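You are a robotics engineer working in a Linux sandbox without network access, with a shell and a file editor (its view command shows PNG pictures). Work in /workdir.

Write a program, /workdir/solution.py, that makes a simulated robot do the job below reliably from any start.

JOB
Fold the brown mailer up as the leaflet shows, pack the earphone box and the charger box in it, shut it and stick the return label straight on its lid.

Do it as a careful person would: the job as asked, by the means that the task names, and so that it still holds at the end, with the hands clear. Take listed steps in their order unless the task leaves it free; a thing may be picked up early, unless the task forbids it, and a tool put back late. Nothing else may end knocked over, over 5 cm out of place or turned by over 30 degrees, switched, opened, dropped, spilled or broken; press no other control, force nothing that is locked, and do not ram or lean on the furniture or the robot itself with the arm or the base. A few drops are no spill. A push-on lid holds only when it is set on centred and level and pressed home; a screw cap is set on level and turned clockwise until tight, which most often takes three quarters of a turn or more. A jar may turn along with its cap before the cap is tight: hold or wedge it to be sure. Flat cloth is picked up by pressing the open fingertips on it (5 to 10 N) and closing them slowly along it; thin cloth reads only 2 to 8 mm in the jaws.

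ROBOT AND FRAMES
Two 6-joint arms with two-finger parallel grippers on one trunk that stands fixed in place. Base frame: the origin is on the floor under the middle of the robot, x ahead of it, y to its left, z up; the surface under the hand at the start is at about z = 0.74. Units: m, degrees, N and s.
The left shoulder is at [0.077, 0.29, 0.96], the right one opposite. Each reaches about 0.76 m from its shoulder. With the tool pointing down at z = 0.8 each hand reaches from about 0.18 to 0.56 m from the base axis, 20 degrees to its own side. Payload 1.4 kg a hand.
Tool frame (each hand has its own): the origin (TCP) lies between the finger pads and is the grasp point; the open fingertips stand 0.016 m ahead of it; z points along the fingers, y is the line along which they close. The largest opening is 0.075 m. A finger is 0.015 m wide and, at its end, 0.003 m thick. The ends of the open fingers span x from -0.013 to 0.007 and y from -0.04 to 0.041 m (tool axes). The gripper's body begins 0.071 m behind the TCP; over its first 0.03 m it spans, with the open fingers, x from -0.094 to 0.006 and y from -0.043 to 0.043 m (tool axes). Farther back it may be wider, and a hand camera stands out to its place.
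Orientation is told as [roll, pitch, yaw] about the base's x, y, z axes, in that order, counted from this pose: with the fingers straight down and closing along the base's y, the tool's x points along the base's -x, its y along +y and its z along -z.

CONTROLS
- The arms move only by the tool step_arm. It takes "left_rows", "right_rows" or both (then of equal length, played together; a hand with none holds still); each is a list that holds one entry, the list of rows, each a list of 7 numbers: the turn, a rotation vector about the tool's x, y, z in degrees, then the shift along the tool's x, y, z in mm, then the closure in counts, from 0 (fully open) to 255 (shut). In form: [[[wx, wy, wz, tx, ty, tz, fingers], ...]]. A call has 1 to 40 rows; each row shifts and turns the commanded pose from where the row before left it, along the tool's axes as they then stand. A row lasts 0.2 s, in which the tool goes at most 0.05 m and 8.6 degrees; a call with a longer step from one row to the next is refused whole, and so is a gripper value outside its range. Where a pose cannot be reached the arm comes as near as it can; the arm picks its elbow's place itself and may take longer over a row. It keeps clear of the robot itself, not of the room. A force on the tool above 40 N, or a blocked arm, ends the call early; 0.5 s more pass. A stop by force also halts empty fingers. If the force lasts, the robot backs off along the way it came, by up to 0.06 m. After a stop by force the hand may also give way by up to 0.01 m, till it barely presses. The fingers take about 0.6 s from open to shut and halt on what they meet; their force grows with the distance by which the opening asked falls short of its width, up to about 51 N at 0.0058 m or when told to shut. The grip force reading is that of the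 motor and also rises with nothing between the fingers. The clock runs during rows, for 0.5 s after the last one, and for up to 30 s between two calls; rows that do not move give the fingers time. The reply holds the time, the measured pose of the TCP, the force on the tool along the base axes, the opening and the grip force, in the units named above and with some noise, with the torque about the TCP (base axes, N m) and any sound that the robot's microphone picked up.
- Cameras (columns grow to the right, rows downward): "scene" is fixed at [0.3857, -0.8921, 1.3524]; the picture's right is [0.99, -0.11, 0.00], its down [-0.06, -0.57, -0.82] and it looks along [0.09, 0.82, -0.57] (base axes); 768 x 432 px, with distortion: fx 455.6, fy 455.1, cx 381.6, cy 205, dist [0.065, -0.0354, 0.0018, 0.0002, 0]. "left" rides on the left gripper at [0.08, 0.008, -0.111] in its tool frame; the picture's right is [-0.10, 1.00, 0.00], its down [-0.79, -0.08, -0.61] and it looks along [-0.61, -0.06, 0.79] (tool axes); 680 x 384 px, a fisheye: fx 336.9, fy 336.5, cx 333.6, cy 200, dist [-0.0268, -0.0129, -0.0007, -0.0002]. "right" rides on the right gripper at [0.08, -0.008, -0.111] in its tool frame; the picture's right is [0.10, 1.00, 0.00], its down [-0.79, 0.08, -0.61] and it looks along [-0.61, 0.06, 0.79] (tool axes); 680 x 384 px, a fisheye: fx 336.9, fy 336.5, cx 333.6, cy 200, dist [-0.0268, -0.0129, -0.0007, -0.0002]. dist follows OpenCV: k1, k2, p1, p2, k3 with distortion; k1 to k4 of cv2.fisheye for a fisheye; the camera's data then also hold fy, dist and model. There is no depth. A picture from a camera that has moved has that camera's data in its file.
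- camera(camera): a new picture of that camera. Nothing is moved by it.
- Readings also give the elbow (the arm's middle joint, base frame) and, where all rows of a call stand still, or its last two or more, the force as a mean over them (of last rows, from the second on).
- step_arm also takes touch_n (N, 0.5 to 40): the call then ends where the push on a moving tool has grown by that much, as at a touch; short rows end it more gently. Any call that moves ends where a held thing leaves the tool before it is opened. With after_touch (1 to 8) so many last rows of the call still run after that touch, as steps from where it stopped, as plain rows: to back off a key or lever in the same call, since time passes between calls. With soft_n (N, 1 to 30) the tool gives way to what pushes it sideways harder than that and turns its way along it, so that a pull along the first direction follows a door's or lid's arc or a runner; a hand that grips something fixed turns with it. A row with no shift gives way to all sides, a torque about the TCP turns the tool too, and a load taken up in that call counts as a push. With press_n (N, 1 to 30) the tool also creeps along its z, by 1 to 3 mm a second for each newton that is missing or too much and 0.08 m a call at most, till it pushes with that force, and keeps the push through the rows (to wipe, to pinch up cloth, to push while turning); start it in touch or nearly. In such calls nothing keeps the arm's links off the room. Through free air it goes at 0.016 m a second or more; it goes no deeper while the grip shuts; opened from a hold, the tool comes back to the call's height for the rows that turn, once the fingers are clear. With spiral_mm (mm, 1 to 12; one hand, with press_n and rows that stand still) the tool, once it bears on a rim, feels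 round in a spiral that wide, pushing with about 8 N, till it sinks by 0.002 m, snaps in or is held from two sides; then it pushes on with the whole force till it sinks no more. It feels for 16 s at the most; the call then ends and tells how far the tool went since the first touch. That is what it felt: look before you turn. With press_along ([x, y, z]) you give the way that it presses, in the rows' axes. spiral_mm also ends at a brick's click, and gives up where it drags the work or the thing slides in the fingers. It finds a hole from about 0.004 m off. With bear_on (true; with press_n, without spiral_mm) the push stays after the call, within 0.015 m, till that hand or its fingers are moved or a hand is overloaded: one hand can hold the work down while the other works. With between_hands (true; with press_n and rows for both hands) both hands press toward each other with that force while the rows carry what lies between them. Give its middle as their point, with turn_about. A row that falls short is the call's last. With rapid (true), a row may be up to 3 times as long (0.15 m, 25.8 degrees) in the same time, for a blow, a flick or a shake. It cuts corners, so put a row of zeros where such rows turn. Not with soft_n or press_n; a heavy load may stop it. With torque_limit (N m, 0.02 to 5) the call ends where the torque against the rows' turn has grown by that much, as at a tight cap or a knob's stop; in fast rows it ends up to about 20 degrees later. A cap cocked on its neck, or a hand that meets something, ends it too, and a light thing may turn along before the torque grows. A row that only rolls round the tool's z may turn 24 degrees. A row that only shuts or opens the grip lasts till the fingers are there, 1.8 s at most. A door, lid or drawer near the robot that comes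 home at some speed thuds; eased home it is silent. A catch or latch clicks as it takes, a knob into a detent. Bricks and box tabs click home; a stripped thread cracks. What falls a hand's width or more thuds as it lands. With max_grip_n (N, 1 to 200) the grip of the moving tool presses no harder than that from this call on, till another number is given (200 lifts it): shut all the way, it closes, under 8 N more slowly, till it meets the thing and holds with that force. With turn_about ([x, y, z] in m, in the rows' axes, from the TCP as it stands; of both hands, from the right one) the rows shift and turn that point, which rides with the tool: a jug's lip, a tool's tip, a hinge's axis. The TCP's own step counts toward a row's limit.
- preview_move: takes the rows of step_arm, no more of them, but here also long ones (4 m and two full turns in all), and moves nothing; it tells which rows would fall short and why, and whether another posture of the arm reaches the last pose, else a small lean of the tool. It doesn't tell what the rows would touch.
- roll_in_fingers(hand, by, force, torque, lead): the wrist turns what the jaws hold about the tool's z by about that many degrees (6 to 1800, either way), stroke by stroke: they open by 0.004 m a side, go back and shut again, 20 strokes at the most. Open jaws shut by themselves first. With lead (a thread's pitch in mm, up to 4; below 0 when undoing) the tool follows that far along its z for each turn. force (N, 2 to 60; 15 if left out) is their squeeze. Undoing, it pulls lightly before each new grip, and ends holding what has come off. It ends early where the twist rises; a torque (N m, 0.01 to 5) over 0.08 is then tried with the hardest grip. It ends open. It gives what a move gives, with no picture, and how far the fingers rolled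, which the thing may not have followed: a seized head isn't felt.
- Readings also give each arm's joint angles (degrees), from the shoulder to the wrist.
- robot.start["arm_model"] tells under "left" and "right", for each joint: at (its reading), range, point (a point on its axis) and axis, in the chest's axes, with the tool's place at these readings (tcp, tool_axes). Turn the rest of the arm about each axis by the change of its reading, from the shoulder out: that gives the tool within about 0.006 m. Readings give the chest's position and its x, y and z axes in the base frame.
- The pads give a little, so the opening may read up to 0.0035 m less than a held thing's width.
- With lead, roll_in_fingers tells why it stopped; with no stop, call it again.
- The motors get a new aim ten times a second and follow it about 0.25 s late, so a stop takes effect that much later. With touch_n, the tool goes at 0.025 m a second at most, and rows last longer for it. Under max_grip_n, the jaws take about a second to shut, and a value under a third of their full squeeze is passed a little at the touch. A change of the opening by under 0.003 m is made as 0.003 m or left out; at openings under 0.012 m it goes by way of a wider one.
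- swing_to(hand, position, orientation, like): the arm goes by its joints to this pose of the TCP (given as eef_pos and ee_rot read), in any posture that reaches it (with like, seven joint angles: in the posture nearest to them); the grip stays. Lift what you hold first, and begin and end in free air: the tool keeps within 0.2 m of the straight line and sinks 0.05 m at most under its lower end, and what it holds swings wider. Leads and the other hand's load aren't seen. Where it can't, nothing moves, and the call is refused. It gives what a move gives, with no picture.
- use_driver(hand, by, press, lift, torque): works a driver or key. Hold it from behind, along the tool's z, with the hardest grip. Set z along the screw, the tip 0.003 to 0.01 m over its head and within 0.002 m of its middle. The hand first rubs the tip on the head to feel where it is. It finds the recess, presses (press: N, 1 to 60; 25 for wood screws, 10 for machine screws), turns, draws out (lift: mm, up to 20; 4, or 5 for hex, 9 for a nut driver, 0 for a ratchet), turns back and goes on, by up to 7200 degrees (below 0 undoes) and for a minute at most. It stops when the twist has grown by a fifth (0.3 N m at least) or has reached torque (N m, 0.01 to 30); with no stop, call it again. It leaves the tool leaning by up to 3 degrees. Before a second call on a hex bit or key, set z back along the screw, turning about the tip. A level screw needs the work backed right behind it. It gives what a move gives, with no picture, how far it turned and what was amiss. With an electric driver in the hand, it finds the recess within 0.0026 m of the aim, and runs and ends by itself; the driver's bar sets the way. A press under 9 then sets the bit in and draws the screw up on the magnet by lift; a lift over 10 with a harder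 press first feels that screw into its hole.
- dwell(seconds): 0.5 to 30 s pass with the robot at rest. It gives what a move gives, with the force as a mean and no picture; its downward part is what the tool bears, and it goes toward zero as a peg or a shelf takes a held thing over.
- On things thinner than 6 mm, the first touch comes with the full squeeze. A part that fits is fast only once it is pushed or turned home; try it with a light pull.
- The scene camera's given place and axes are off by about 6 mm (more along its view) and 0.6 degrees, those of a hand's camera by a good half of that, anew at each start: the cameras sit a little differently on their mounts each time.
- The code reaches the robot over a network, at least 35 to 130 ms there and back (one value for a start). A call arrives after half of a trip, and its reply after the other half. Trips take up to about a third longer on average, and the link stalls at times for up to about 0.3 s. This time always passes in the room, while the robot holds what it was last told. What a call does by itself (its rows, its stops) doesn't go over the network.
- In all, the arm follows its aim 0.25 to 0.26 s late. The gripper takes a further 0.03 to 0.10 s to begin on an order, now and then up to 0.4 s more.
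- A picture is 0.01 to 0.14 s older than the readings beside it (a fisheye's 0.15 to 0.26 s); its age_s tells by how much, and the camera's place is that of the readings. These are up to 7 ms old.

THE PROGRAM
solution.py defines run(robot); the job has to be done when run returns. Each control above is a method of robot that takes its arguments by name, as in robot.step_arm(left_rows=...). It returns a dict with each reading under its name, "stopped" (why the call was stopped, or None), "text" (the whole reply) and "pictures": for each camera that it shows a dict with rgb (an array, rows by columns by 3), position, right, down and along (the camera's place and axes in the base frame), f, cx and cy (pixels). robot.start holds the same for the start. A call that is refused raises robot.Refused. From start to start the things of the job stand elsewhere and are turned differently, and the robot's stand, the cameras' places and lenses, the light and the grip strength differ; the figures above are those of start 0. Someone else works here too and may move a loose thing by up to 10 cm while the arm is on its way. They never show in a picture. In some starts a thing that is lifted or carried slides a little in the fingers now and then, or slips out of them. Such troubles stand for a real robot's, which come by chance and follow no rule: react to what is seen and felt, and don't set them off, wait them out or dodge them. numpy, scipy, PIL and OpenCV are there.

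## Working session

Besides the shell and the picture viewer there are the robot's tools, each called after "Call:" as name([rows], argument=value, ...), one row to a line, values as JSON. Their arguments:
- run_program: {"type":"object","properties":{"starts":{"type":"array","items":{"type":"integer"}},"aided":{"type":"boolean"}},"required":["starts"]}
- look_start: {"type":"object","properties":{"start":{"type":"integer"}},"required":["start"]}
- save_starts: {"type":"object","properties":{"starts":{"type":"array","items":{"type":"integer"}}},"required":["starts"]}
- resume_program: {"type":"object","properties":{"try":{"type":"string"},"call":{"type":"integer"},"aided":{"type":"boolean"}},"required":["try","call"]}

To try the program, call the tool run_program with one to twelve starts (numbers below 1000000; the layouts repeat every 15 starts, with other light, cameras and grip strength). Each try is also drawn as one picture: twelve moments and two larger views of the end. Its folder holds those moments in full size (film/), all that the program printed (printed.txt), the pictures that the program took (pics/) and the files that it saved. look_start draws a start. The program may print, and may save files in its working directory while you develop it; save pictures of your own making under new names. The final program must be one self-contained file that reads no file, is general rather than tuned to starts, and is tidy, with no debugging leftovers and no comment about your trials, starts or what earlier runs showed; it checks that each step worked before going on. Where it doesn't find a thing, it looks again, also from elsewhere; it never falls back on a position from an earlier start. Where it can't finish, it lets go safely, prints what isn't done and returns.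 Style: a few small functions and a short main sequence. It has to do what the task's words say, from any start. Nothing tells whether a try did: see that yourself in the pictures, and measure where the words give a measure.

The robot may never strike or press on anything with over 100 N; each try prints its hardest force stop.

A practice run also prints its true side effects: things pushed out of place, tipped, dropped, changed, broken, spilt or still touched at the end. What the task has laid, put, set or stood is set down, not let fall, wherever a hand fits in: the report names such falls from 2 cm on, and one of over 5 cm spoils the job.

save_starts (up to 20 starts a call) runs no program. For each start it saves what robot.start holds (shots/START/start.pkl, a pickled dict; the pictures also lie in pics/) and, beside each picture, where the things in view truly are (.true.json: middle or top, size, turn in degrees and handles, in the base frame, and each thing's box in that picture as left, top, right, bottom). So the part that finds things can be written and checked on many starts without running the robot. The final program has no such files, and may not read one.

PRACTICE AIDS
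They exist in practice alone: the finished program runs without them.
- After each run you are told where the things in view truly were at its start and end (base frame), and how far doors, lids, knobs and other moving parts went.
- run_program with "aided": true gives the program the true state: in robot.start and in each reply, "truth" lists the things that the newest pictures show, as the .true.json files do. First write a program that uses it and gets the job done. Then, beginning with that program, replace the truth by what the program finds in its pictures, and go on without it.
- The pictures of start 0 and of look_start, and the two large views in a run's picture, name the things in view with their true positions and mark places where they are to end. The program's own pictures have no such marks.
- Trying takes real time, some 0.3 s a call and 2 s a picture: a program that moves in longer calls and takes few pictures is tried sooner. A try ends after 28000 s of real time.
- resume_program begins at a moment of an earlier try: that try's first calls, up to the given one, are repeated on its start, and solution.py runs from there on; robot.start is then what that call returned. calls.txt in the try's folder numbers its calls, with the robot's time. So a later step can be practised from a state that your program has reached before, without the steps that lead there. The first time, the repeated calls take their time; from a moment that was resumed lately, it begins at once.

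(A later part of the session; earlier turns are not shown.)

```bash
cd /workdir; cat model.py; cat job.py
```

```text
from core import *

# ---------------------------------------------------------------- the mailer
# Its frame: X to the right, Y from the front wall to the lid, Z up from the table; lengths in mm.


def both_halves(half):
    return half + [(-x, y) for x, y in half[::-1] if x]


def make_panels():
    """Each panel of the flat blank: its parent, the way it extends, its crease's place, its outline."""
    panels = {
        'base': (None, (0, 0), 0, both_halves([(93.3, -56.5), (93.3, 56.5)])),
        'front': ('base', (0, -1), 56.5, both_halves([(0, -112.5), (7, -115.5), (10, -123), (90, -123), (90, -56.5)])),
        'back': ('base', (0, 1), 56.5, both_halves([(90, 56.5), (90, 123.5)])),
        'lid': ('back', (0, 1), 123.5, both_halves([(82.5, 123.5), (82.5, 233.5)])),
        'flap': ('lid', (0, 1), 233.5, both_halves([(77, 233.5), (77, 275), (74, 285), (67, 292), (57, 294.5)]))}
    ear = [(90, 59.5), (138, 59.5), (141, 62.5), (141, 105.5), (116, 120), (90, 120.5)]
    inner = [(167.1, 53.5), (230.5, 50.7), (230.5, 40), (233.5, 39), (233.5, 21), (230.5, 20)]
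    for side, sign in (('right', 1), ('left', -1)):
        for name, parent, crease, outline in (
                ('front ear', 'front', 90, [(x, -y) for x, y in ear]),
                ('back ear', 'back', 90, ear),
                ('outer', 'base', 93.3, [(93.3, -58), (160.3, -57.7), (160.3, 57.7), (93.3, 58)]),
                ('top', side + ' outer', 160.3, [(160.3, -53.5), (167.1, -53.5), (167.1, 53.5), (160.3, 53.5)]),
                ('inner', side + ' top', 167.1, inner + [(x, -y) for x, y in inner[::-1]]),
                ('wing', 'lid', 82.3, [(82.3, 127), (102, 133.3), (122, 150), (139, 173), (139, 206), (82.3, 226)])):
            panels[side + ' ' + name] = (parent, (sign, 0), crease, [(sign * x, y) for x, y in outline])
    return panels


def make_rim():
    """Points along all outlines: the panel's number, the point, and the outline's direction there."""
    owner, points, along = [], [], []
    for number, (*_, outline) in enumerate(PANELS.values()):
        for a, b in zip(np.array(outline), np.roll(outline, -1, 0)):
            count = int(np.ceil(np.linalg.norm(b - a) / 5))
            for t in (np.arange(count) + .5) / count:
                owner.append(number)
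                points.append([*(a + (b - a) * t) * MM, 0])
                along.append([*unit(b - a), 0])
    return np.array(owner), np.array(points), np.array(along)


PANELS = make_panels()
OWNER, RIM, ALONG = make_rim()


def fold(angles):
    """Where each panel goes when the creases stand at these angles."""
    places = {}
    for name, (parent, way, crease, _) in PANELS.items():
        R = turn(np.radians(angles.get(name, 0)) * np.array([way[1], -way[0], 0]))
        point = np.array([way[0] * crease * MM, way[1] * crease * MM, CARD / 2])
        places[name] = places.get(parent, np.eye(4)) @ pose(R, point - R @ point)
    return places


def carry(angles, owner, points):
    M = np.array(list(fold(angles).values()))[owner]
    return np.einsum('nij,nj->ni', M[:, :3, :3], points) + M[:, :3, 3]


def silhouette(picture, camera, angles):
    """The rim points that bound the mailer in the picture: owners, flat points, pixels and outward normals."""
    owner, points = np.r_[OWNER, OWNER], np.r_[RIM, RIM + (0, 0, CARD)]
    pixels = project(picture, camera, carry(angles, owner, points))
    ahead = project(picture, camera, carry(angles, owner, points + np.r_[ALONG, ALONG] * MM))
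    normals = unit(ahead - pixels + 1e-9)[:, ::-1] * (1, -1)
    zoom = 2
    mask = np.zeros(np.array(picture['rgb'].shape[:2]) * zoom, np.uint8)
    for number in range(len(PANELS)):
        low, high = np.rint(pixels[owner == number] * zoom * 8).clip(-1e5, 1e5).astype(np.int32).reshape(2, -1, 2)
        for polygon in (low, high, (low + high) // 2):
            cv2.fillPoly(mask, [polygon], 1, shift=3)
        for a, b in zip(low, high):
            cv2.line(mask, a, b, 1, 1, shift=3)
    mask = cv2.morphologyEx(mask, cv2.MORPH_CLOSE, np.ones((9, 9))).astype(np.float32)
    across = sample(mask, (pixels[:, None] + normals[:, None] * np.array([-4, -1.2, 1.2, 4])[:, None]) * zoom)
    normals *= np.where(across[:, :1] > across[:, 3:], 1, -1)
    keep = (np.minimum(across[:, :2].sum(1), across[:, 2:].sum(1)) < .3) & (np.abs(across[:, 0] - across[:, 3]) > .9)
    keep &= ((pixels - np.roll(pixels, len(RIM), 0)) * normals).sum(1) >= 0
    return owner[keep], points[keep], pixels[keep], normals[keep]


def colours(picture):
    """How brown each pixel is, and how bright."""
    rgb = cv2.GaussianBlur(picture['rgb'].astype(np.float32), (0, 0), .7)
    return (rgb[..., 0] - rgb[..., 2]) / (rgb.sum(2) + 15), rgb.mean(2)


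def card_edges(brown, bright, pixels, normals, reach):
    """How far along each normal the card ends, and whether such an end was found."""
    steps = np.arange(-reach - 3, reach + 3.01, .5)
    line = pixels[:, None] + normals[:, None] * steps[:, None]
    w, v = sample(brown, line), sample(bright, line)
    drop = np.nan_to_num(w[:, 4:-8] - w[:, 8:-4]) * (v[:, 12:] > .5 * v[:, :-12]) * (w[:, :-12] > .04) * (w[:, 12:] < .03)
    i, k = np.arange(len(pixels)), drop.argmax(1).clip(1, drop.shape[1] - 2)
    a, b, c = drop[i, k - 1], drop[i, k], drop[i, k + 1]
    return steps[6:-6][k] + .25 * (a - c) / np.minimum(a - 2 * b + c, -1e-6), (b > .04) & (b >= np.maximum(a, c))


def track(picture, camera, angles, loose, sway, slide, reaches):
    """Fits the card's edges in the picture, given the camera's pose in the mailer's frame.

    The camera may be off by sway (mm, degrees), the mailer may have slid on the table by slide (mm, degrees)
    and the loose creases may be off by so many degrees. Gives the camera's pose, the mailer's slide,
    the creases' angles, and the number of edge points that fit."""
    brown, bright = colours(picture)
    spread = np.r_[[sway[0] * MM] * 3, [np.radians(sway[1])] * 3, [slide[0] * MM] * 2, np.radians([slide[1], *loose.values()])]
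    x, count, share = np.zeros(len(spread)), 0, 0

    def state(x):
        slid = pose(turn((0, 0, x[8])), (x[6], x[7], 0))
        turned = {name: angles.get(name, 0) + np.degrees(a) for name, a in zip(loose, x[9:])}
        return inv(slid) @ nudge(camera, x[:6]), slid, {**angles, **turned}

    for reach in reaches:
        owner, points, pixels, normals = silhouette(picture, *state(x)[::2])
        if len(owner) < 20:
            break
        shift, found = card_edges(brown, bright, pixels, normals, reach)
        target = pixels + normals * shift[:, None]

        def miss(x):
            C, _, A = state(x)
            return ((project(picture, C, carry(A, owner, points)) - target) * normals).sum(1)

        J = (np.array([miss(x + 1e-5 * e) for e in np.eye(len(x))]) - miss(x)).T / 1e-5
        prior = np.diag((max(1.5, reach / 2) / spread) ** 2)
        for _ in range(4):
            r = miss(x)
            weight = found / (1 + (r / max(.7, reach / 5)) ** 2)
            x = x - np.linalg.solve(J.T @ (J * weight[:, None]) + prior, J.T @ (weight * r) + prior @ x)
        count = int((found & (np.abs(miss(x)) < 1)).sum())
        share = count / max(1, np.isfinite(sample(brown, pixels[:, None])).sum())
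        track.info = owner, pixels, normals, found, miss(x)
    track.share = share
    return (*state(x), count, share)
import re
from model import *

NATURAL = rz(90) @ DOWN
OPEN, SHUT = 0, 255


class Hand(Arm):
    """An arm that works at the mailer. In the places given to it, +X is the mailer's side that is its own."""

    def __init__(self, start, side):
        super().__init__(start, side)
        self.flip = np.diag([-self.sign, 1, 1.])
        self.box, self.shifts = np.eye(4), []

    def at(self, x, y, z, yaw=0, pitch=0, lean=0, finger=0, push=(0, 0, 0), twist=(0, 0, 0), roll=0, spin=0, box=None):
        """A waypoint: a fingertip at (x, y, z) mm, the wrist pitched toward the camera and leaning outward."""
        R = rx(roll) @ rz(yaw) @ ry(lean) @ rx(pitch) @ rz(spin) @ NATURAL
        p = (np.array([x, y, z]) - R @ (6.5, -finger, 16)) * MM
        torque = np.cross(R @ (6.5, -finger, 0) * MM, push) + twist
        box = self.box if box is None else box
        M, B = pose(self.flip @ R @ np.diag([1, -self.sign, 1]), self.flip @ p), box[:3, :3] @ self.flip
        return box @ M, np.r_[B @ push, -self.sign * B @ torque]

    def over(self, place, z, push=(0, 0, 0), pitch=0):
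        """A waypoint z mm over a place on the table, with the tool tilted as far as the reach asks."""
        x, y = place[:2] - self.points[0, :2]
        pitch = max(pitch, np.interp(np.hypot(x, y), [.3, .45, .66], [0, 15, 45]))
        box = pose(rz(np.degrees(np.arctan2(y, x)) - 90), (*place[:2], TABLE))
        return self.at(0, 0, z, pitch=pitch, push=self.flip @ box[:3, :3].T @ push, box=box)

    def tip(self, finger=0, M=None):
        M = self.now if M is None else M
        return self.flip @ apply(inv(self.box) @ M, (.0065, self.sign * finger * MM, .016)) / MM

    def route(self, waypoints, speed, spin):
        steps, (A, a) = [], (self.goal, self.push)
        for B, b in waypoints:
            count = int(np.ceil(max(np.linalg.norm(B[:3, 3] - A[:3, 3]) / MM / speed, np.linalg.norm(b - a) / 4,
                                    np.degrees(np.linalg.norm(turn_of(B @ inv(A)))) / spin, 1)))
            steps += [(blend(A, B, t), a + (b - a) * t) for t in np.arange(1, count + 1) / count]
            A, a = B, b
        return steps

    def home(self):
        return pose(ry(-10) @ DOWN, (.31, .33 * self.sign, .97)), np.zeros(6)

    def stay(self):
        return self.goal, self.push

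    def raised(self, waypoint, by):
        return pose(p=(0, 0, by * MM)) @ waypoint[0], np.zeros(6)

    def shifted(self, x, y, z):
        return pose(p=self.box[:3, :3] @ self.flip @ (x, y, z) * MM) @ self.goal, np.zeros(6)


def counts(opening):
    return int(round(SHUT * (1 - min(opening, 75) / 75)))


def arc(angle):
    """The unit vectors along and across a panel that is folded by this angle: (outward, up) each."""
    c, s = np.cos(np.radians(angle)), np.sin(np.radians(angle))
    return np.array([c, s]), np.array([-s, c])


class Job:
    heard = ''

    def __init__(self, robot):
        self.robot = robot
        self.left, self.right = Hand(robot.start, 'left'), Hand(robot.start, 'right')
        self.angles, self.sightings, self.box = {}, [], np.eye(4)

    def call(self, name, **arguments):
        reply = getattr(self.robot, name)(**arguments)
        if 't' in reply:
            self.reply = reply
            self.heard += ''.join(re.findall('heard: .*', reply['text']))
            self.left.read(reply)
            self.right.read(reply)
        return reply

    def move(self, paths, speed=30, spin=5., **options):
        """Takes each hand along its waypoints, together."""
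        steps = {hand: hand.route(waypoints, speed, spin) for hand, waypoints in paths.items()}
        count, done, self.worst = max(map(len, steps.values())), 0, 0
        while done < count:
            rows, belongs = {hand: [] for hand in steps}, []
            while done < count and len(belongs) < 34:
                moves = {hand: hand.advance(*path[min(done, len(path) - 1)]) for hand, path in steps.items()}
                parts = 1 + int(max(max(np.linalg.norm(S[:3, 3]) / .048, np.linalg.norm(turn_of(S)) / .145) for S in moves.values()))
                for hand, S in moves.items():
                    rows[hand] += hand.rows(S, parts)
                    self.worst = max(self.worst, hand.shortfall)
                belongs += [done] * parts
                done += 1
            if self.worst > .03 or len(belongs) > 40:
                raise Failed('a place is out of reach')
            reply = self.call('step_arm', **{hand.side + '_rows': [r] for hand, r in rows.items()}, **options)
            if reply['stopped']:
                for hand in (self.left, self.right):
                    steps.setdefault(hand, [hand.stay()])
                    hand.take_up()
                if 'left the tool' not in reply['text']:
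                    raise Failed('a move was stopped')
                done = belongs[int(re.search(r'row (\d+)', reply['text'])[1]) - 1]

    def go(self, hand, *waypoints, grip=None, **options):
        if grip is not None:
            hand.grip = grip
        return self.move({hand: waypoints}, **options)

    def insist(self, hand, waypoints, holder, **options):
        """Goes from waypoint to waypoint; both arms stiffen by as much as they are pushed off their places."""
        holder.extra, holder.wanted = holder.extra + holder.wanted - holder.q, holder.q
        for waypoint in waypoints:
            self.move({hand: [waypoint], holder: [holder.stay()]}, **options)
            for h in (hand, holder):
                h.extra = np.clip(h.extra + .7 * (h.wanted - h.q), -EFFORT, EFFORT)
            print('  insist', self.calls, hand.tip(0, hand.goal), 'err', hand.tip() - hand.tip(0, hand.goal), 'F', hand.flip @ hand.box[:3, :3].T @ hand.force, 'holder', holder.tip() - holder.tip(0, holder.goal))

    def relax(self):
        self.left.extra, self.right.extra = np.zeros((2, 6))

    def picture(self, name):
        return self.call('camera', camera=name)['pictures'][name]

    def swing(self, hand, q):
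        """Takes the arm through free air to these joint angles; its commanded pose is then known anew."""
        M = hand.fk(q)
        self.call('swing_to', hand=hand.side, position=M[:3, 3].tolist(), like=np.insert(np.degrees(q), 2, 0).tolist(),
                  orientation=Rotation.from_matrix(M[:3, :3] @ DOWN).as_euler('xyz', degrees=True).tolist())
        hand.take_up()
        hand.aim, hand.wanted = M, q

    def view(self, hand):
        for _ in range(4):
            before = hand.reading
            self.go(hand, hand.stay())
            if np.linalg.norm((hand.reading - before)[:3, 3]) < 1.5 * MM:
                break
        if not hand.push.any() and np.linalg.norm((hand.now - hand.goal)[:3, 3]) > 7 * MM:
            self.tell(hand, 'DESYNC')
            self.swing(hand, hand.wanted)
            self.tell(hand, 'synced')
        return self.picture(hand.side), hand.now @ hand.mount

    def place(self, box):
        """Takes the mailer to lie there, and carries over what each hand had found of its own error."""
        for hand in (self.left, self.right):
            hand.box = box @ inv(self.box) @ hand.box
        self.box = box

    def look(self, hand, loose=None, slide=(2, 1), reaches=(16, 10, 6, 4, 4)):
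        """Finds the mailer anew, as this hand has to reach for it, and measures the loose creases."""
        picture, camera = self.view(hand)
        seen, slid, angles, count, share = track(picture, inv(self.box) @ camera, self.angles, loose or {}, (3, .8), slide, reaches)
        if count < 40 or share < .28:
            return False
        self.place(self.box @ slid)
        R, tip = self.box[:3, :3], apply(hand.now, (0, 0, .016))
        hand.box = pose(R, tip - R @ apply(seen @ inv(camera), tip))
        self.angles = angles
        return True

    def sight(self, hand):
        """Notes where the hand's camera is over the flat blank, for the calibration."""
        picture, camera = self.view(hand)
        seen, _, _, count, _ = track(picture, inv(self.box) @ camera, {}, {}, (20, 4), (1, 1), (40, 30, 30, 20, 12, 8, 5, 4, 4))
        hand.shifts.append(mount_shift(picture, hand))
        if count > 80:
            self.sightings.append((hand, hand.q + hand.bias(hand.q) - hand.offset, seen))
        return count

    def calibrate(self):
        """Fits both arms' joint offsets, their cameras' mounts and the blank's place to the sightings."""
        hands = (self.left, self.right)
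        mounts = [pose(p=np.median(hand.shifts or [(0, 0, 0)], 0)) @ hand.given_mount for hand in hands]

        def miss(x):
            box, out = nudge(self.box, (x[24], x[25], 0, 0, 0, x[26])), []
            for hand, q, seen in self.sightings:
                i = hands.index(hand)
                E = inv(box @ seen) @ hand.fk(q + x[12 * i:12 * i + 6]) @ nudge(mounts[i], x[12 * i + 6:12 * i + 12])
                out += [*(apply(E, (0, 0, .15)) - (0, 0, .15)) / MM, *np.degrees(turn_of(E)) * 3]
            return np.r_[out, x / np.r_[([.04] * 6 + [.0005] * 3 + [.005] * 3) * 2, .01, .01, .02]]

        fit = least_squares(miss, np.r_[self.left.offset, np.zeros(6), self.right.offset, np.zeros(9)], loss='soft_l1', f_scale=2, x_scale=.01, ftol=1e-3)
        for i, hand in enumerate(hands):
            hand.offset, hand.mount = fit.x[12 * i:12 * i + 6], nudge(mounts[i], fit.x[12 * i + 6:12 * i + 12])
        self.box = self.left.box = self.right.box = nudge(self.box, (fit.x[24], fit.x[25], 0, 0, 0, fit.x[26]))
        return fit.fun[:-27].reshape(-1, 6)
```

```bash
cd /workdir; cat ops.py; cat dev.py
```

```text
from job import *


def hold(job, hand, x, y, force=18, look=True, **turned):
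    """Presses the card to the table with both open fingertips."""
    job.go(hand, hand.at(x, y, 70, **turned), grip=OPEN)
    if look: job.look(hand)
    job.go(hand, *[hand.at(x, y, z, push=(0, 0, -f), **turned)
                   for z, f in ((25, 0), (14, 0), (9, 0), (5, 0), (3, 1), (3, 2), (3, 4), (3, force))], speed=20)


def let_go(job, hand, rise=70):
    job.go(hand, hand.shifted(0, 0, 0), hand.shifted(0, 0, rise))


def pry(job, hand, edge, yaw, side, width, top=50, squeeze=12, press=29, pitch=0, torque=.33, gap=4, dip=2.5):
    """One fingertip stands at the crease, the other grips the cut edge; the hand tips over with the panel."""
    way = side * rz(yaw)[:, 0]

    def at(z=0, angle=0, span=width, down=0, twist=0, out=0):
        return hand.at(*((*edge, 3 + z) - way * (span - out)), yaw=yaw, pitch=pitch, lean=side * (dip - angle),
                       finger=-side * span / 2, push=(0, 0, -down), twist=np.cross(way, (0, 0, twist)))

    above = dict(span=75, out=gap)
    job.go(hand, hand.raised(at(45, **above), 60), at(45, **above), grip=OPEN)
    job.look(hand)
    job.go(hand, at(12, **above), at(12, **above))
    job.look(hand, reaches=(8, 5, 4, 4))
    job.go(hand, at(6, **above), at(2, **above), at(down=2, twist=-.07, **above), at(down=4, twist=-.2, **above))
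    job.tell(hand, 'edge', side * 37.5)
    job.go(hand, at(down=4, twist=-.2), at(down=4, twist=-.2), grip=counts(width), max_grip_n=200)
    job.go(hand, at(down=press, twist=-.2))
    job.tell(hand, 'edge', side * hand.opening * 500)
    job.go(hand, *[at(down=press, twist=-.2)] * 2, grip=SHUT, max_grip_n=squeeze)
    job.tell(hand, 'edge', side * hand.opening * 500)
    if hand.opening / MM < width - 5.5:
        job.go(hand, at(), at(), at(40, **above), grip=OPEN)
        return False
    job.go(hand, *[at(0, a, down=np.interp(a, [10, 35], [press, 18]), twist=torque * min(1, a / 15)) for a in range(5, top + 1, 5)], spin=6)
    press = 18
    job.tell(hand, 'edge', side * hand.opening * 500); job.ang('top', (hand.side,))
    held = hand.opening / MM > width - 9; print('pry', hand.opening)
    job.go(hand, *[at(0, a, down=press, twist=torque * max(0, 1 - (top - a) / 25)) for a in range(top - 5, top - 26, -5)], spin=6)
    job.go(hand, at(0, top - 25, down=press / 2), grip=counts(width + 5))
    job.go(hand, at(0, top - 25), at(60, top - 30))
    job.ang('set', (hand.side,), use=True)
    return held


def wall_pusher(hand, wall):
    """Waypoints of a finger that hooks a wall (the back wall by a wing) and pushes it over the base."""
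    def at(a, load=0., out=0., down=0):
        u, n = arc(a)
        if wall == 'back':
            way, rim, r, slope, bite = 1, 164, np.interp(a, [90, 110, 130], [144, 105, 57]), np.interp(a, [25, 90], [106, 90]), 3
            x, turned = np.interp(a, [90, 115], [90, 45]), dict(pitch=slope - 90, lean=np.interp(a, [60, 120, 140], [28, 38, 25]))
        else:
            way, rim, r, slope, bite = -1, 67, np.interp(a, [15, 40, 85, 110], [54, 50, 50, 57]), 90, 4
            x, turned = -20, dict(yaw=90, pitch=15, finger=-37.5)
        tip = (56.5, 1.5) + rim * u - (rim - r) * arc(max(a, slope))[0] - np.interp(a, [40, 90], [0, 2]) * n + (out, 0)
        force = load * .26 / (r * MM) * n - np.interp(a, [45, 90], [bite, 0]) * u * (out == 0) - (0, down)
        return hand.at(x, way * tip[0], tip[1], push=(0, way * force[0], force[1]), **turned)
    return at


def fold_wall(job, hand, wall, gap, grip, beyond, rest):
    """Pushes a wall far over the base, so that it stands upright when it has sprung back."""
    at, first, last = wall_pusher(hand, wall), job.angles[wall], 146
    job.go(hand, hand.raised(at(first, out=gap), 35), at(first, out=gap), at(first, out=gap / 2), at(first), at(first), speed=25, grip=grip, max_grip_n=200)
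    job.tell(hand, 'bite', -37.5 * (grip == OPEN))
    job.go(hand, *[at(a, min(1, (a - first) / (14 + .6 * first))) for a in np.arange(first + 4, last, 6)], at(last, 1), *[at(last, 1, down=10)] * 2, speed=20)
    level = hand.tip()[2]
    for down in range(13, 32, 3):
        sunk = level - hand.tip()[2] - .3 * (down - 13)
        print('sunk', down, sunk, hand.force); job.ang('', ('left',))
        if sunk > beyond:
            break
        job.go(hand, *[at(last + sunk + 3, 1, down=down)] * 2)
    job.tell(hand, 'over', -37.5 * (grip == OPEN)); job.tell(job.left, 'held'); job.ang('', ('left', 'right', 'scene'))
    job.go(hand, *[at(a, min(1, (a - rest) / 20), out=.1) for a in np.linspace(last, rest, 8)], at(rest, out=12), hand.raised(at(rest, out=12), 60), speed=25)
    job.angles[wall] = rest


WIDE = dict(slide=(20, 5), reaches=(40, 30, 20, 12, 8, 5, 4, 4))


def slide(job, target, spots, force=7):
    """Presses a fingertip of each hand on the card at its spot and slides the mailer to the target."""
    hands = (job.left, job.right)
    spots = dict(zip(hands, np.c_[spots, (0, 0)] * MM))
    for h in hands:
        h.grip = SHUT
    job.move({h: [h.over(apply(job.box, spots[h]), z, (0, 0, -f)) for z, f in ((80, 0), (25, 0), (14, 0), (8, 0), (3, 1), (3, 4), (3, force))]
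              for h in hands}, speed=40, spin=7, max_grip_n=200)
    for _ in range(3):
        start = job.box
        if max(np.linalg.norm(apply(target, p) - apply(start, p)) for p in spots.values()) < 7 * MM:
            break
        held = {h: apply(inv(start) @ h.goal, (.0065, 0, .016)) for h in hands}
        paths = {h: [apply(blend(start, target, t), held[h]) for t in np.linspace(0, 1, 7)] for h in hands}
        job.move({h: [h.over(b, 3, .55 * force * unit(b - a + 1e-9) - (0, 0, force)) for a, b in zip(paths[h], paths[h][1:])]
                  + [h.over(paths[h][-1], 3, (0, 0, -force))] for h in hands}, speed=15)
        for h in hands: job.tell(h, 'there')
        job.place(blend(start, target, .85))
        job.look(job.right, **WIDE); job.ang()
    job.move({h: [h.shifted(0, 0, 0), h.shifted(0, 0, 80)] for h in hands})


def fold_walls(job):
    L, R = job.left, job.right
    job.go(R, R.home())
    hold(job, L, 205, 0, 26, yaw=90, pitch=35)
    any(pry(job, R, (111, 120.5), 90, 1, 64, top=53, dip=d) for d in (2.5, 3.5, 2))
    assert job.angles['back'] > 4
    any(pry(job, R, (45, -123), 90, -1, 66.5, top=53, dip=d) for d in (2.5, 3.5, 2))
    assert job.angles['front'] > 8
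    fold_wall(job, R, 'front', 7, OPEN, 6.5, 80)
    job.angles.update({'right front ear': -35, 'left front ear': -35})
    fold_back(job)


def fold_back(job):
    L, R = job.left, job.right
    job.go(R, R.at(120, 50, 130), R.at(150, 160, 100, lean=20, pitch=25), grip=SHUT, max_grip_n=200)
    job.look(R, {'back': 4}, **WIDE)
    job.go(R, R.at(130, 225, 70, lean=28, pitch=28))
    job.look(R, {'back': 4})
    fold_wall(job, R, 'back', 10, SHUT, 2, 82)
    job.go(R, R.at(220, 80, 200, lean=20), R.at(230, 0, 150, 75, 30), R.at(190, 0, 100, 90, 30))
    job.angles.update({'right back ear': -10, 'left back ear': -10})
    job.look(R, {'back': 6, 'lid': 3, 'front': 6, 'right front ear': 10}, **WIDE); job.ang('', ('left', 'right', 'scene'))
    job.save('walls')


EARS = {'front': ((-55, 75, 28, -16), (-25, 75, 28, -22), (-6, 75, 28, -26), (20, 75, 35, -24), (50, 75, 44, -16), (80, 60, 44, 16), (105, 60, 44, 18), (130, 60, 42, 24), (158, 60, 35, 24)),
        'back': ((-40, -20, -10, 48), (-10, -20, -10, 48), (20, -30, -10, 48), (50, -40, -8, 42), (80, -45, -5, 40), (105, -45, 0, 40), (130, -45, 6, 40), (158, -45, 8, 40))}


def fold_ear(job, hand, end):
    """Sweeps an ear round with a fingertip, low down so that its wall is hardly loaded."""
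    way, table = (1 if end == 'back' else -1), np.array(EARS[end])

    def at(a, force=0., out=0, up=0):
        u, n = arc(a)
        x, y = 38 * u - 5 * n
        turned = [np.interp(a, table[:, 0], column) for column in table.T[1:]]
        return hand.at(90 + x + out, way * (58.5 - y), 10 + up, *turned, push=(force * n[0], -way * force * n[1], 0))

    first, last = table[0, 0], table[-1, 0]
    side = 40 * (end == 'back')
    job.go(hand, at(first, out=10 + side, up=100), at(first, out=side, up=40), at(first), grip=SHUT, speed=35, spin=7)
    job.tell(hand, 'ear')
    job.go(hand, *[at(a, np.interp(a, [-15, 15], [0, 2])) for a in np.linspace(first, last, 15)], at(last, 2), spin=6)
    job.tell(hand, 'ear'); job.ang('', (hand.side,))
    job.go(hand, *[at(a, np.interp(a, [90, 158], [0, 1.8])) for a in (140, 120, 100, 80)], at(80, out=20, up=10), at(80, out=50, up=70), spin=7)
    job.angles[hand.side + ' ' + end + ' ear'] = 85
    job.ang('', (hand.side,))


def fold_ears(job, hand):
    fold_ear(job, hand, 'back')
    fold_ear(job, hand, 'front')
    job.go(hand, hand.at(150, 0, 100, 90, 30))
    job.look(hand, {'back': 6, 'front': 6, hand.side + ' back ear': 10, hand.side + ' front ear': 10}); job.ang()


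def on_front(hand, wall=90, tilt=0, up=0, down=0):
    """The waypoint of a pinch on the front wall; the mailer may be tilted about the hand's own side."""
    box = hand.box @ pose(p=(0, 0, up * MM)) @ hinged(ry(-hand.sign * tilt), (-hand.sign * 95, 0, 0))
    return hand.at(50, -56.5, 36, 90, 30, push=(0, 0, -down), box=box @ hinged(rx(90 - wall), (0, -56.5, 1.5)))


def take_front(job, hand):
    """Pinches the front wall from above."""
    job.go(hand, on_front(hand, 85, up=70), grip=counts(44), max_grip_n=200)
    job.look(hand, {'back': 8, 'front': 8})
    wall = job.angles['front']
    job.go(hand, on_front(hand, wall, up=40), on_front(hand, wall), on_front(hand, wall))
    job.go(hand, *[hand.stay()] * 4, grip=SHUT)
    job.tell(hand, 'pinch')


def on_lid(hand, wall=90, out=0, down=0, upright=False):
    """The waypoint of a pinch on the lid from the side."""
    y, z = (56.5, 1.5) + 134 * arc(wall)[0]
    return hand.at(77 + out, y, z + .3 * out, 90, 52, push=(0, 0, -down), roll=0 if upright else wall - 90)


def take_lid(job, hand):
    job.go(hand, on_lid(hand, job.angles['back'], 75, upright=True), grip=OPEN, max_grip_n=200)
    job.look(hand, {'back': 8, 'front': 8})
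    wall = job.angles['back']
    job.go(hand, *[on_lid(hand, wall + 3, out, upright=True) for out in (65, 0)])
    job.go(hand, *[on_lid(hand, a) for a in np.linspace((wall + 84) / 2, 84, 5)], grip=SHUT)
    job.angles['back'] = 84
    job.tell(hand, 'pinch')


def rising(hand, outer, bend, load=0., out=0, opening=0):
    """The waypoint of a finger that pushes on the inner wall, for these angles of the side's creases."""
    u, n = arc(outer + bend)
    x, z = (93.3, 1.5) + 70.4 * arc(outer)[0] + 67 * u - 22 * arc(max(outer + bend, 56))[0] - 1.5 * n + (out, 0)
    return hand.at(x, -6, z, 0, 35, 45, -3 - opening / 2, (load * n[0], 0, load * n[1]))


def astride(hand, z, opening, lean=0, inward=0., down=0.):
    """The waypoint of a hand whose outer fingertip lies on the upright side wall."""
    return hand.at(95, -6, z, 0, 35, lean, opening / 2, (-inward, 0, -down))


def tilted(hand, waypoint, tilt, up):
    """The waypoint of a hand that holds the mailer, tilted about the hand's own side and lifted."""
    return hand.box @ pose(p=(0, 0, up * MM)) @ hinged(ry(-hand.sign * tilt), (-hand.sign * 95, 0, 0)) @ inv(hand.box) @ waypoint[0], np.zeros(6)


def raise_side(job, hand, holder, pressed):
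    """Lifts the mailer, sets its side down on a finger and pushes that side upright."""
    held = holder.stay()
    job.go(hand, hand.raised(rising(hand, 9, 11, out=35), 60), grip=SHUT)
    job.look(hand)
    job.move({hand: [rising(hand, 9, 11, out=35)], holder: [tilted(holder, held, 4, 52)]}, speed=15, spin=3)
    job.ang('tilt', (hand.side, 'scene'))
    job.go(hand, rising(hand, 9, 11, out=10), rising(hand, 9, 11), rising(hand, 9, 11))
    job.tell(hand, 'hook', -3)
    job.move({hand: [rising(hand, 9, 11, f) for f in (0, 0, .5, 1, 1.5)], holder: [tilted(holder, held, t, 13 * t) for t in (3, 2, 1, 0)] + [pressed]})
    job.tell(hand, 'landed', -3); job.ang('', (hand.side,))
    job.go(hand, *[rising(hand, a, 18, 2.2) for a in (15, 24, 33, 42)], speed=20)
    job.tell(hand, 'half', -3); job.tell(holder); job.ang('', (hand.side,))
    job.go(hand, rising(hand, 46, 18, 2.3, opening=25), rising(hand, 50, 18, 2.3, opening=50), *[rising(hand, a, 18, 2.4, opening=64) for a in (55, 64, 73, 82, 90)], speed=20, grip=counts(64))
    job.tell(hand, 'up', -35); job.ang('', (hand.side,))
    job.go(hand, rising(hand, 91, 32, 3, opening=64), rising(hand, 91, 45, 3, opening=64), astride(hand, 55, 64, 45, 3, 1), speed=14)
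    job.tell(hand, 'span', 32); job.ang('', (hand.side,))


def latch_side(job, hand):
    """Rolls the inner wall over the ears, squeezes the two layers together and drags the tabs down into their slots."""
    for z, opening, lean, down in ((55, 64, 30, 2.5), (54, 64, 15, 2.5), (50, 58, 4, 2.5), (42, 50, 0, 2.5), (30, 42, 0, 2), (20, 36, 0, 1), (20, 26, 0, 0), (20, 16, 0, -1)):
        job.go(hand, *[astride(hand, z, opening, lean, 1.5 * (z > 25), down)] * 2, grip=counts(opening))
        job.tell(hand, 'astride', opening / 2); job.ang('', (hand.side,))
    job.go(hand, *[astride(hand, 22, 9, down=-1)] * 3, grip=SHUT, max_grip_n=200)
    job.tell(hand, 'squeeze', 5); job.ang('', (hand.side,))
    job.go(hand, *[astride(hand, 22, 9)] * 3, max_grip_n=9)
    job.heard = ''
    for down in (12, 16, 20, 23):
        job.go(hand, *[astride(hand, 20, 9, down=down)] * 2)
        job.tell(hand, 'press', 5); job.ang('', (hand.side,))
        if job.heard.count('click') > 1:
            break
    job.go(hand, astride(hand, 20, 9))
    job.angles.update({hand.side + ' ' + name: a for name, a in (('outer', 90), ('top', 81), ('inner', 99), ('front ear', 90), ('back ear', 90))})


def raise_back(job, hand, last=96):
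    at, first = wall_pusher(hand, 'back'), job.angles['back']
    job.go(hand, hand.raised(at(first, out=25), 50), at(first, out=25), at(first, out=10), at(first), speed=25, grip=SHUT, max_grip_n=200)
    job.go(hand, *[at(a, .3) for a in np.linspace(first + 5, last, 6)], at(last, .3), speed=20)
    job.tell(hand, 'back'); job.ang('', (job.right.side, 'scene'))
    job.go(hand, at(85), at(75, out=15), hand.raised(at(75, out=15), 40), hand.at(230, 80, 150, 0, 20, 20))
    job.ang('', (job.right.side, 'scene'), use=True)


def raise_front(job, hand):
    at, first = wall_pusher(hand, 'front'), job.angles['front']
    job.go(hand, hand.raised(at(first, out=15), 50), at(first, out=15), at(first, out=5), speed=25, grip=OPEN, max_grip_n=200)
    job.go(hand, *[at(a, .3, out=.1) for a in np.linspace(first, 95, 4)], at(95, .3, out=.1), speed=20)
    job.go(hand, at(88, out=.1), at(85, out=10), hand.raised(at(85, out=10), 70))
    job.ang('', (hand.side, 'scene'), use=True)


def carry_box(job, hand, target):
    """Carries the mailer by the side wall that the hand grips."""
    held = inv(job.box) @ hand.goal
    job.go(hand, *[(pose(p=(0, 0, up * MM)) @ box @ held, np.zeros(6)) for box, up in ((job.box, 0), (job.box, 20), (target, 20), (target, 8), (target, 0))], speed=15, spin=3, max_grip_n=30)
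    job.place(target)


def fork(hand, x, y, z, push=(0, 0, 0), opening=55):
    """The waypoint of the front finger of a hand that reaches in from the side."""
    return hand.at(x, y, z, 90, 70, finger=-opening / 2, push=push)


def fold_flap(job, hand, holder):
    def at(a, load=0., out=0):
        u, n = arc(a)
        up, forward = 49 * u - 3 * n
        return fork(hand, 55 + out, 56.5 - forward + np.interp(a, [30, 90], [4, 0]), 178.5 + up, (0, -load * n[1] - load * .15, load * n[0]))

    job.go(hand, at(-25, out=70), at(-25), at(-5), grip=counts(55), max_grip_n=200)
    job.insist(hand, [at(a, np.interp(a, [0, 20], [1, 5])) for a in (5, 15, 25, 40, 55, 70, 85, 100, 113, 125, 134)], holder)
    job.ang('flap', ('right', 'scene'))
    job.relax()
    job.move({hand: [at(125, 2), at(110, 1), at(90), at(65), at(65, out=60)], holder: [holder.stay()]})
    job.angles['flap'] = 80


def on_wing(hand, a, load=0., up=0):
    u, n = arc(a)
    x, forward = 42 * u - 3 * n
    return fork(hand, 86 + x, 56.5 - forward + np.interp(a, [30, 90], [4, 0]), 116 + up, (load * n[0], -load * n[1], 0))


def fold_wing(job, hand, holder):
    """Sweeps a wing round and pinches it flat on the lid, so that it stands square when it has sprung back."""
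    job.go(hand, on_wing(hand, -25, up=65), on_wing(hand, -25), on_wing(hand, -5), grip=counts(55), max_grip_n=200)
    job.insist(hand, [on_wing(hand, a, np.interp(a, [0, 20], [1, 4])) for a in (5, 15, 30, 45, 60, 75, 90, 105, 120, 132, 132)], holder)
    job.ang('wing', (hand.side, 'scene'))
    job.go(hand, *[fork(hand, 57, 36, 116, (-2, 2, 0), 30)] * 2, grip=counts(30))
    job.relax()
    job.move({hand: [fork(hand, 57, 53, 116, opening=6)] * 4, holder: [holder.stay()]}) if not setattr(hand, 'grip', SHUT) else 0
    job.tell(hand, 'flat'); job.ang('flat', (hand.side, 'scene'))


def free_wing(job, hand):
    job.go(hand, *[fork(hand, 57, 36, 116, opening=30)] * 2, grip=counts(30), max_grip_n=200)
    job.go(hand, *[on_wing(hand, a) for a in (132, 120, 105, 90, 75)], fork(hand, 140, 15, 125), grip=counts(55), speed=12)
    job.angles[hand.side + ' wing'] = 95


def on_corner(hand, lid, flap, spare=0, down=0, up=0):
    """The waypoint and the opening of a hand with one fingertip on the flap and one on the lid, or spare mm short of it."""
    (u, n), (v, m) = arc(lid), arc(lid + flap)
    front = 110 * u + 36 * v - 1.5 * m
    height, span = front - 74 * u + 1.5 * n
    opening = np.hypot(height, span) + spare
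    return hand.at(8, 56.5 - front[1], 68.5 + front[0] + up, 90, 20, finger=-opening / 2, push=(0, 0, -down),
                   roll=max(-6, np.degrees(np.arctan2(-height, span)))), opening


def shut_lid(job, hand):
    """Tips the lid over by its flap, pinches the flap in, leads it behind the front wall and presses the lid home."""
    rest = job.angles['flap']
    job.go(hand, *[on_corner(hand, 0, rest, 4, up=up)[0] for up in (35, 10, 3)], grip=counts(62), max_grip_n=200)
    for path in (((0, 0, 0), (4, 6, 2), (9, 14, 3), (14, 22, 4)), ((20, 24, 3.5), (27, 24, 3))):
        job.go(hand, *[on_corner(hand, a, rest + b, 15, f)[0] for a, b, f in path], speed=8)
        job.tell(hand, 'tip over', -31); job.ang('', ('left',))
    for lid, flap in ((30, 100), (32, 110), (35, 120), (45, 120), (55, 120), (61, 120), (67, 120)):
        waypoint, opening = on_corner(hand, lid, flap, down=3.3)
        job.go(hand, waypoint, waypoint, grip=counts(opening))
        job.tell(hand, 'corner', -opening / 2); job.ang('', ('left',))
    job.go(hand, *[hand.at(8, -12, z, 90, 20, finger=opening / 2, push=(0, 0, -f), roll=30) for z, opening, f in ((96, 60, 4), (90, 60, 5))], grip=counts(60))
    job.tell(hand, 'open', 30); job.ang('', ('left',))
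    job.go(hand, hand.shifted(0, 0, 0), hand.at(8, -5, 130, 90, 20), grip=OPEN)
    job.ang('free', ('left',))
    job.go(hand, *[hand.at(8, -5, z, 90, 20, push=(0, 0, -f)) for z, f in ((105, 1), (85, 3), (75, 5), (70, 8), (70, 12))], speed=12)
    job.tell(hand, 'home'); job.ang('home', ('left', 'scene'))
    let_go(job, hand)
# development helpers (never part of the final program)
import pickle, os, time, glob
from job import *
import job, model
def fmt(): np.set_printoptions(precision=1, suppress=True, linewidth=170)
def things(r): return {t['name']: t for t in r.get('truth', [])}
NAMES={'front wall':'front','back wall':'back','lid':'lid','tuck flap':'flap'}
def short(n):
    n=n.replace('brown mailer ','')
    return NAMES.get(n) or n.replace(' wall top',' top').replace(' wall','').replace('lid wing','wing')
class Dev(Job):
    calls=0; true={}; quiet=False
    def call(s, name, **kw):
        r = Job.call(s,name,**kw); s.calls += 1
        if 't' in r:
            odd = [l for l in r['text'].split('\n') if not l.startswith(('left_', 'right_', 'chest', 't:','stops so far')) and 'joints allow a turn' not in l]
            if odd: print('  NOTE', s.calls, r['t'], odd)
        if name=='camera':
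            s.truth=things(r); s.true={**s.true,**{short(n):t['now'] for n,t in s.truth.items() if 'now' in t}}; s.pic=r['pictures'][kw['camera']]
        return r
    def move(s,paths,**kw):
        s.worst=0; ok=Job.move(s,paths,**kw)
        if s.worst>.001: print('  IK SHORT',s.calls,round(s.worst*1000,1),[(h.side,np.degrees(h.wanted)) for h in paths])
        s.dump(); return ok
    def dump(s):
        robot,pic,r=s.robot,getattr(s,'pic',None),s.reply; s.robot=s.pic=s.reply=None
        pickle.dump(s, open('/workdir/state/%s.pkl' % key(r), 'wb')); s.robot,s.pic,s.reply=robot,pic,r
    def look(s,hand,loose=None,**kw):
        old=hand.tip(); ok=Job.look(s,hand,loose,**kw)
        o,px,n,f,r=track.info
        print('look',s.calls,hand.side,ok,(f&(abs(r)<1)).sum(),'%.2f'%track.share,'moved',hand.tip()-old,'box',s.box[:2,3]*1000,'%.1f'%heading(s.box),' '.join('%s %.0f(%.0f%s)'%(k,s.angles.get(k,0),s.true.get(k,-99),'' if k in map(short,s.truth) else '?') for k in loose or {}))
        import tt; cv2.imwrite('look_%03d.jpg'%s.calls,tt.draw(s.pic,inv(hand.box)@hand.now@hand.mount,s.angles))
        return ok
    def check(s,paths,tag=''):
        import copy; rows={}; n=max(map(len,paths.values()))
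        for h,w in paths.items():
            g=copy.copy(h); w=list(w)+[w[-1]]*(n-len(w)); rows[h.side+'_rows']=[[g.rows(g.advance(*x),1)[0] for x in w]]
        try: t=s.robot.preview_move(**rows)['text']
        except Exception as e: t=str(e)
        s.calls+=1; print('check',tag,t[:300].replace('\n',' | '))
    def tell(s, hand, tag='', finger=0):
        if s.quiet: return
        print('%-8s' % tag, s.calls, hand.side[0], 'tip', hand.tip(finger), 'goal', hand.tip(finger,hand.goal), 'F', hand.flip@hand.box[:3, :3].T @ hand.force, 'op %.1f' % (hand.opening * 1000))
    def ang(s, tag='', cams=('scene',), use=False):
        T = {}
        for c in cams: s.picture(c); T.update(s.truth)
        m = T.get('brown mailer', {}); fresh={short(n) for n in T}
        old=getattr(s,'shown',{}); at=(m.get('centre'), m.get('yaw'), m.get('tilt')); print('  ANG', tag, s.calls, at if at!=old.get('at') else '', ' '.join('%s=%.0f' % (n.replace('right ','R').replace('left ','L'), a) for n, a in sorted(s.true.items()) if n in fresh and abs(a-old.get(n,0)) > 1.5)); s.shown={**old,'at':at,**{n:a for n,a in s.true.items() if n in fresh and abs(a-old.get(n,0))>1.5}}
        if use: s.angles.update({n:a for n,a in s.true.items() if n in fresh})
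        return T
    def save(s, name):
        r = s.call('dwell', seconds=.5); s.stage = name; s.dump()
        print('CHECKPOINT', name, 'call', s.calls, 't', r['t'])
def key(r): return '%.1f_%.4f_%.4f' % (r['t'], r['left_eef_pos'][0], r['right_eef_pos'][1])
def begin(robot,cls=Dev):
    import tt; fmt()
    if robot.start['t'] == 0: return cls(robot)
    me = np.array(key(robot.start).split('_'), float)
    f = min(glob.glob('/workdir/state/*.pkl'), key=lambda f: np.abs((np.array(f.split('/')[-1][:-4].split('_'), float) - me) * [.01, 1, 1]).sum())
    print('resume', f, me); s = pickle.load(open(f, 'rb')); s.robot = robot; s.left.read(robot.start); s.right.read(robot.start); s.reply=robot.start
    for h in (s.left,s.right): h.extra=getattr(h,'extra',np.zeros(6))
    return s
Z3=np.zeros(6)
VIEWS=[(70,-20,140,0,20,10),(10,-10,70,-20,25,0),(130,20,60,0,15,-20),(150,0,60,0,0,35),(130,130,80,0,25,30),(110,60,55,90,0,0),(50,-30,55,90,20,25),(150,0,60,90,35,0),(90,40,130,90,60,0),(120,0,120,45,10,0)]
def survey(s,views=VIEWS):
    L,R=s.left,s.right
    for h,o in ((R,L),(L,R)):
        s.go(o,o.home(),speed=45,spin=8)
        for i,v in enumerate(views):
            if not h.reaches(h.at(*v)[0]): print('-',end=' '); continue
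            s.go(h,h.at(*v),speed=45,spin=8); n=s.sight(h); print(n,end=' ')
            if i==0: s.calibrate()
    r=s.calibrate(); print('res',np.abs(r).max(0),s.box[:2,3]*1000,heading(s.box))
    for h in (L,R): print(np.degrees(h.offset),np.median(h.shifts,0)*1000,np.std(h.shifts,0)*1000)
def aided_setup(s):
    m = things(s.robot.start)['brown mailer']; s.place(pose(rz(m['yaw']), [*m['centre'][:2], TABLE])); survey(s)
```

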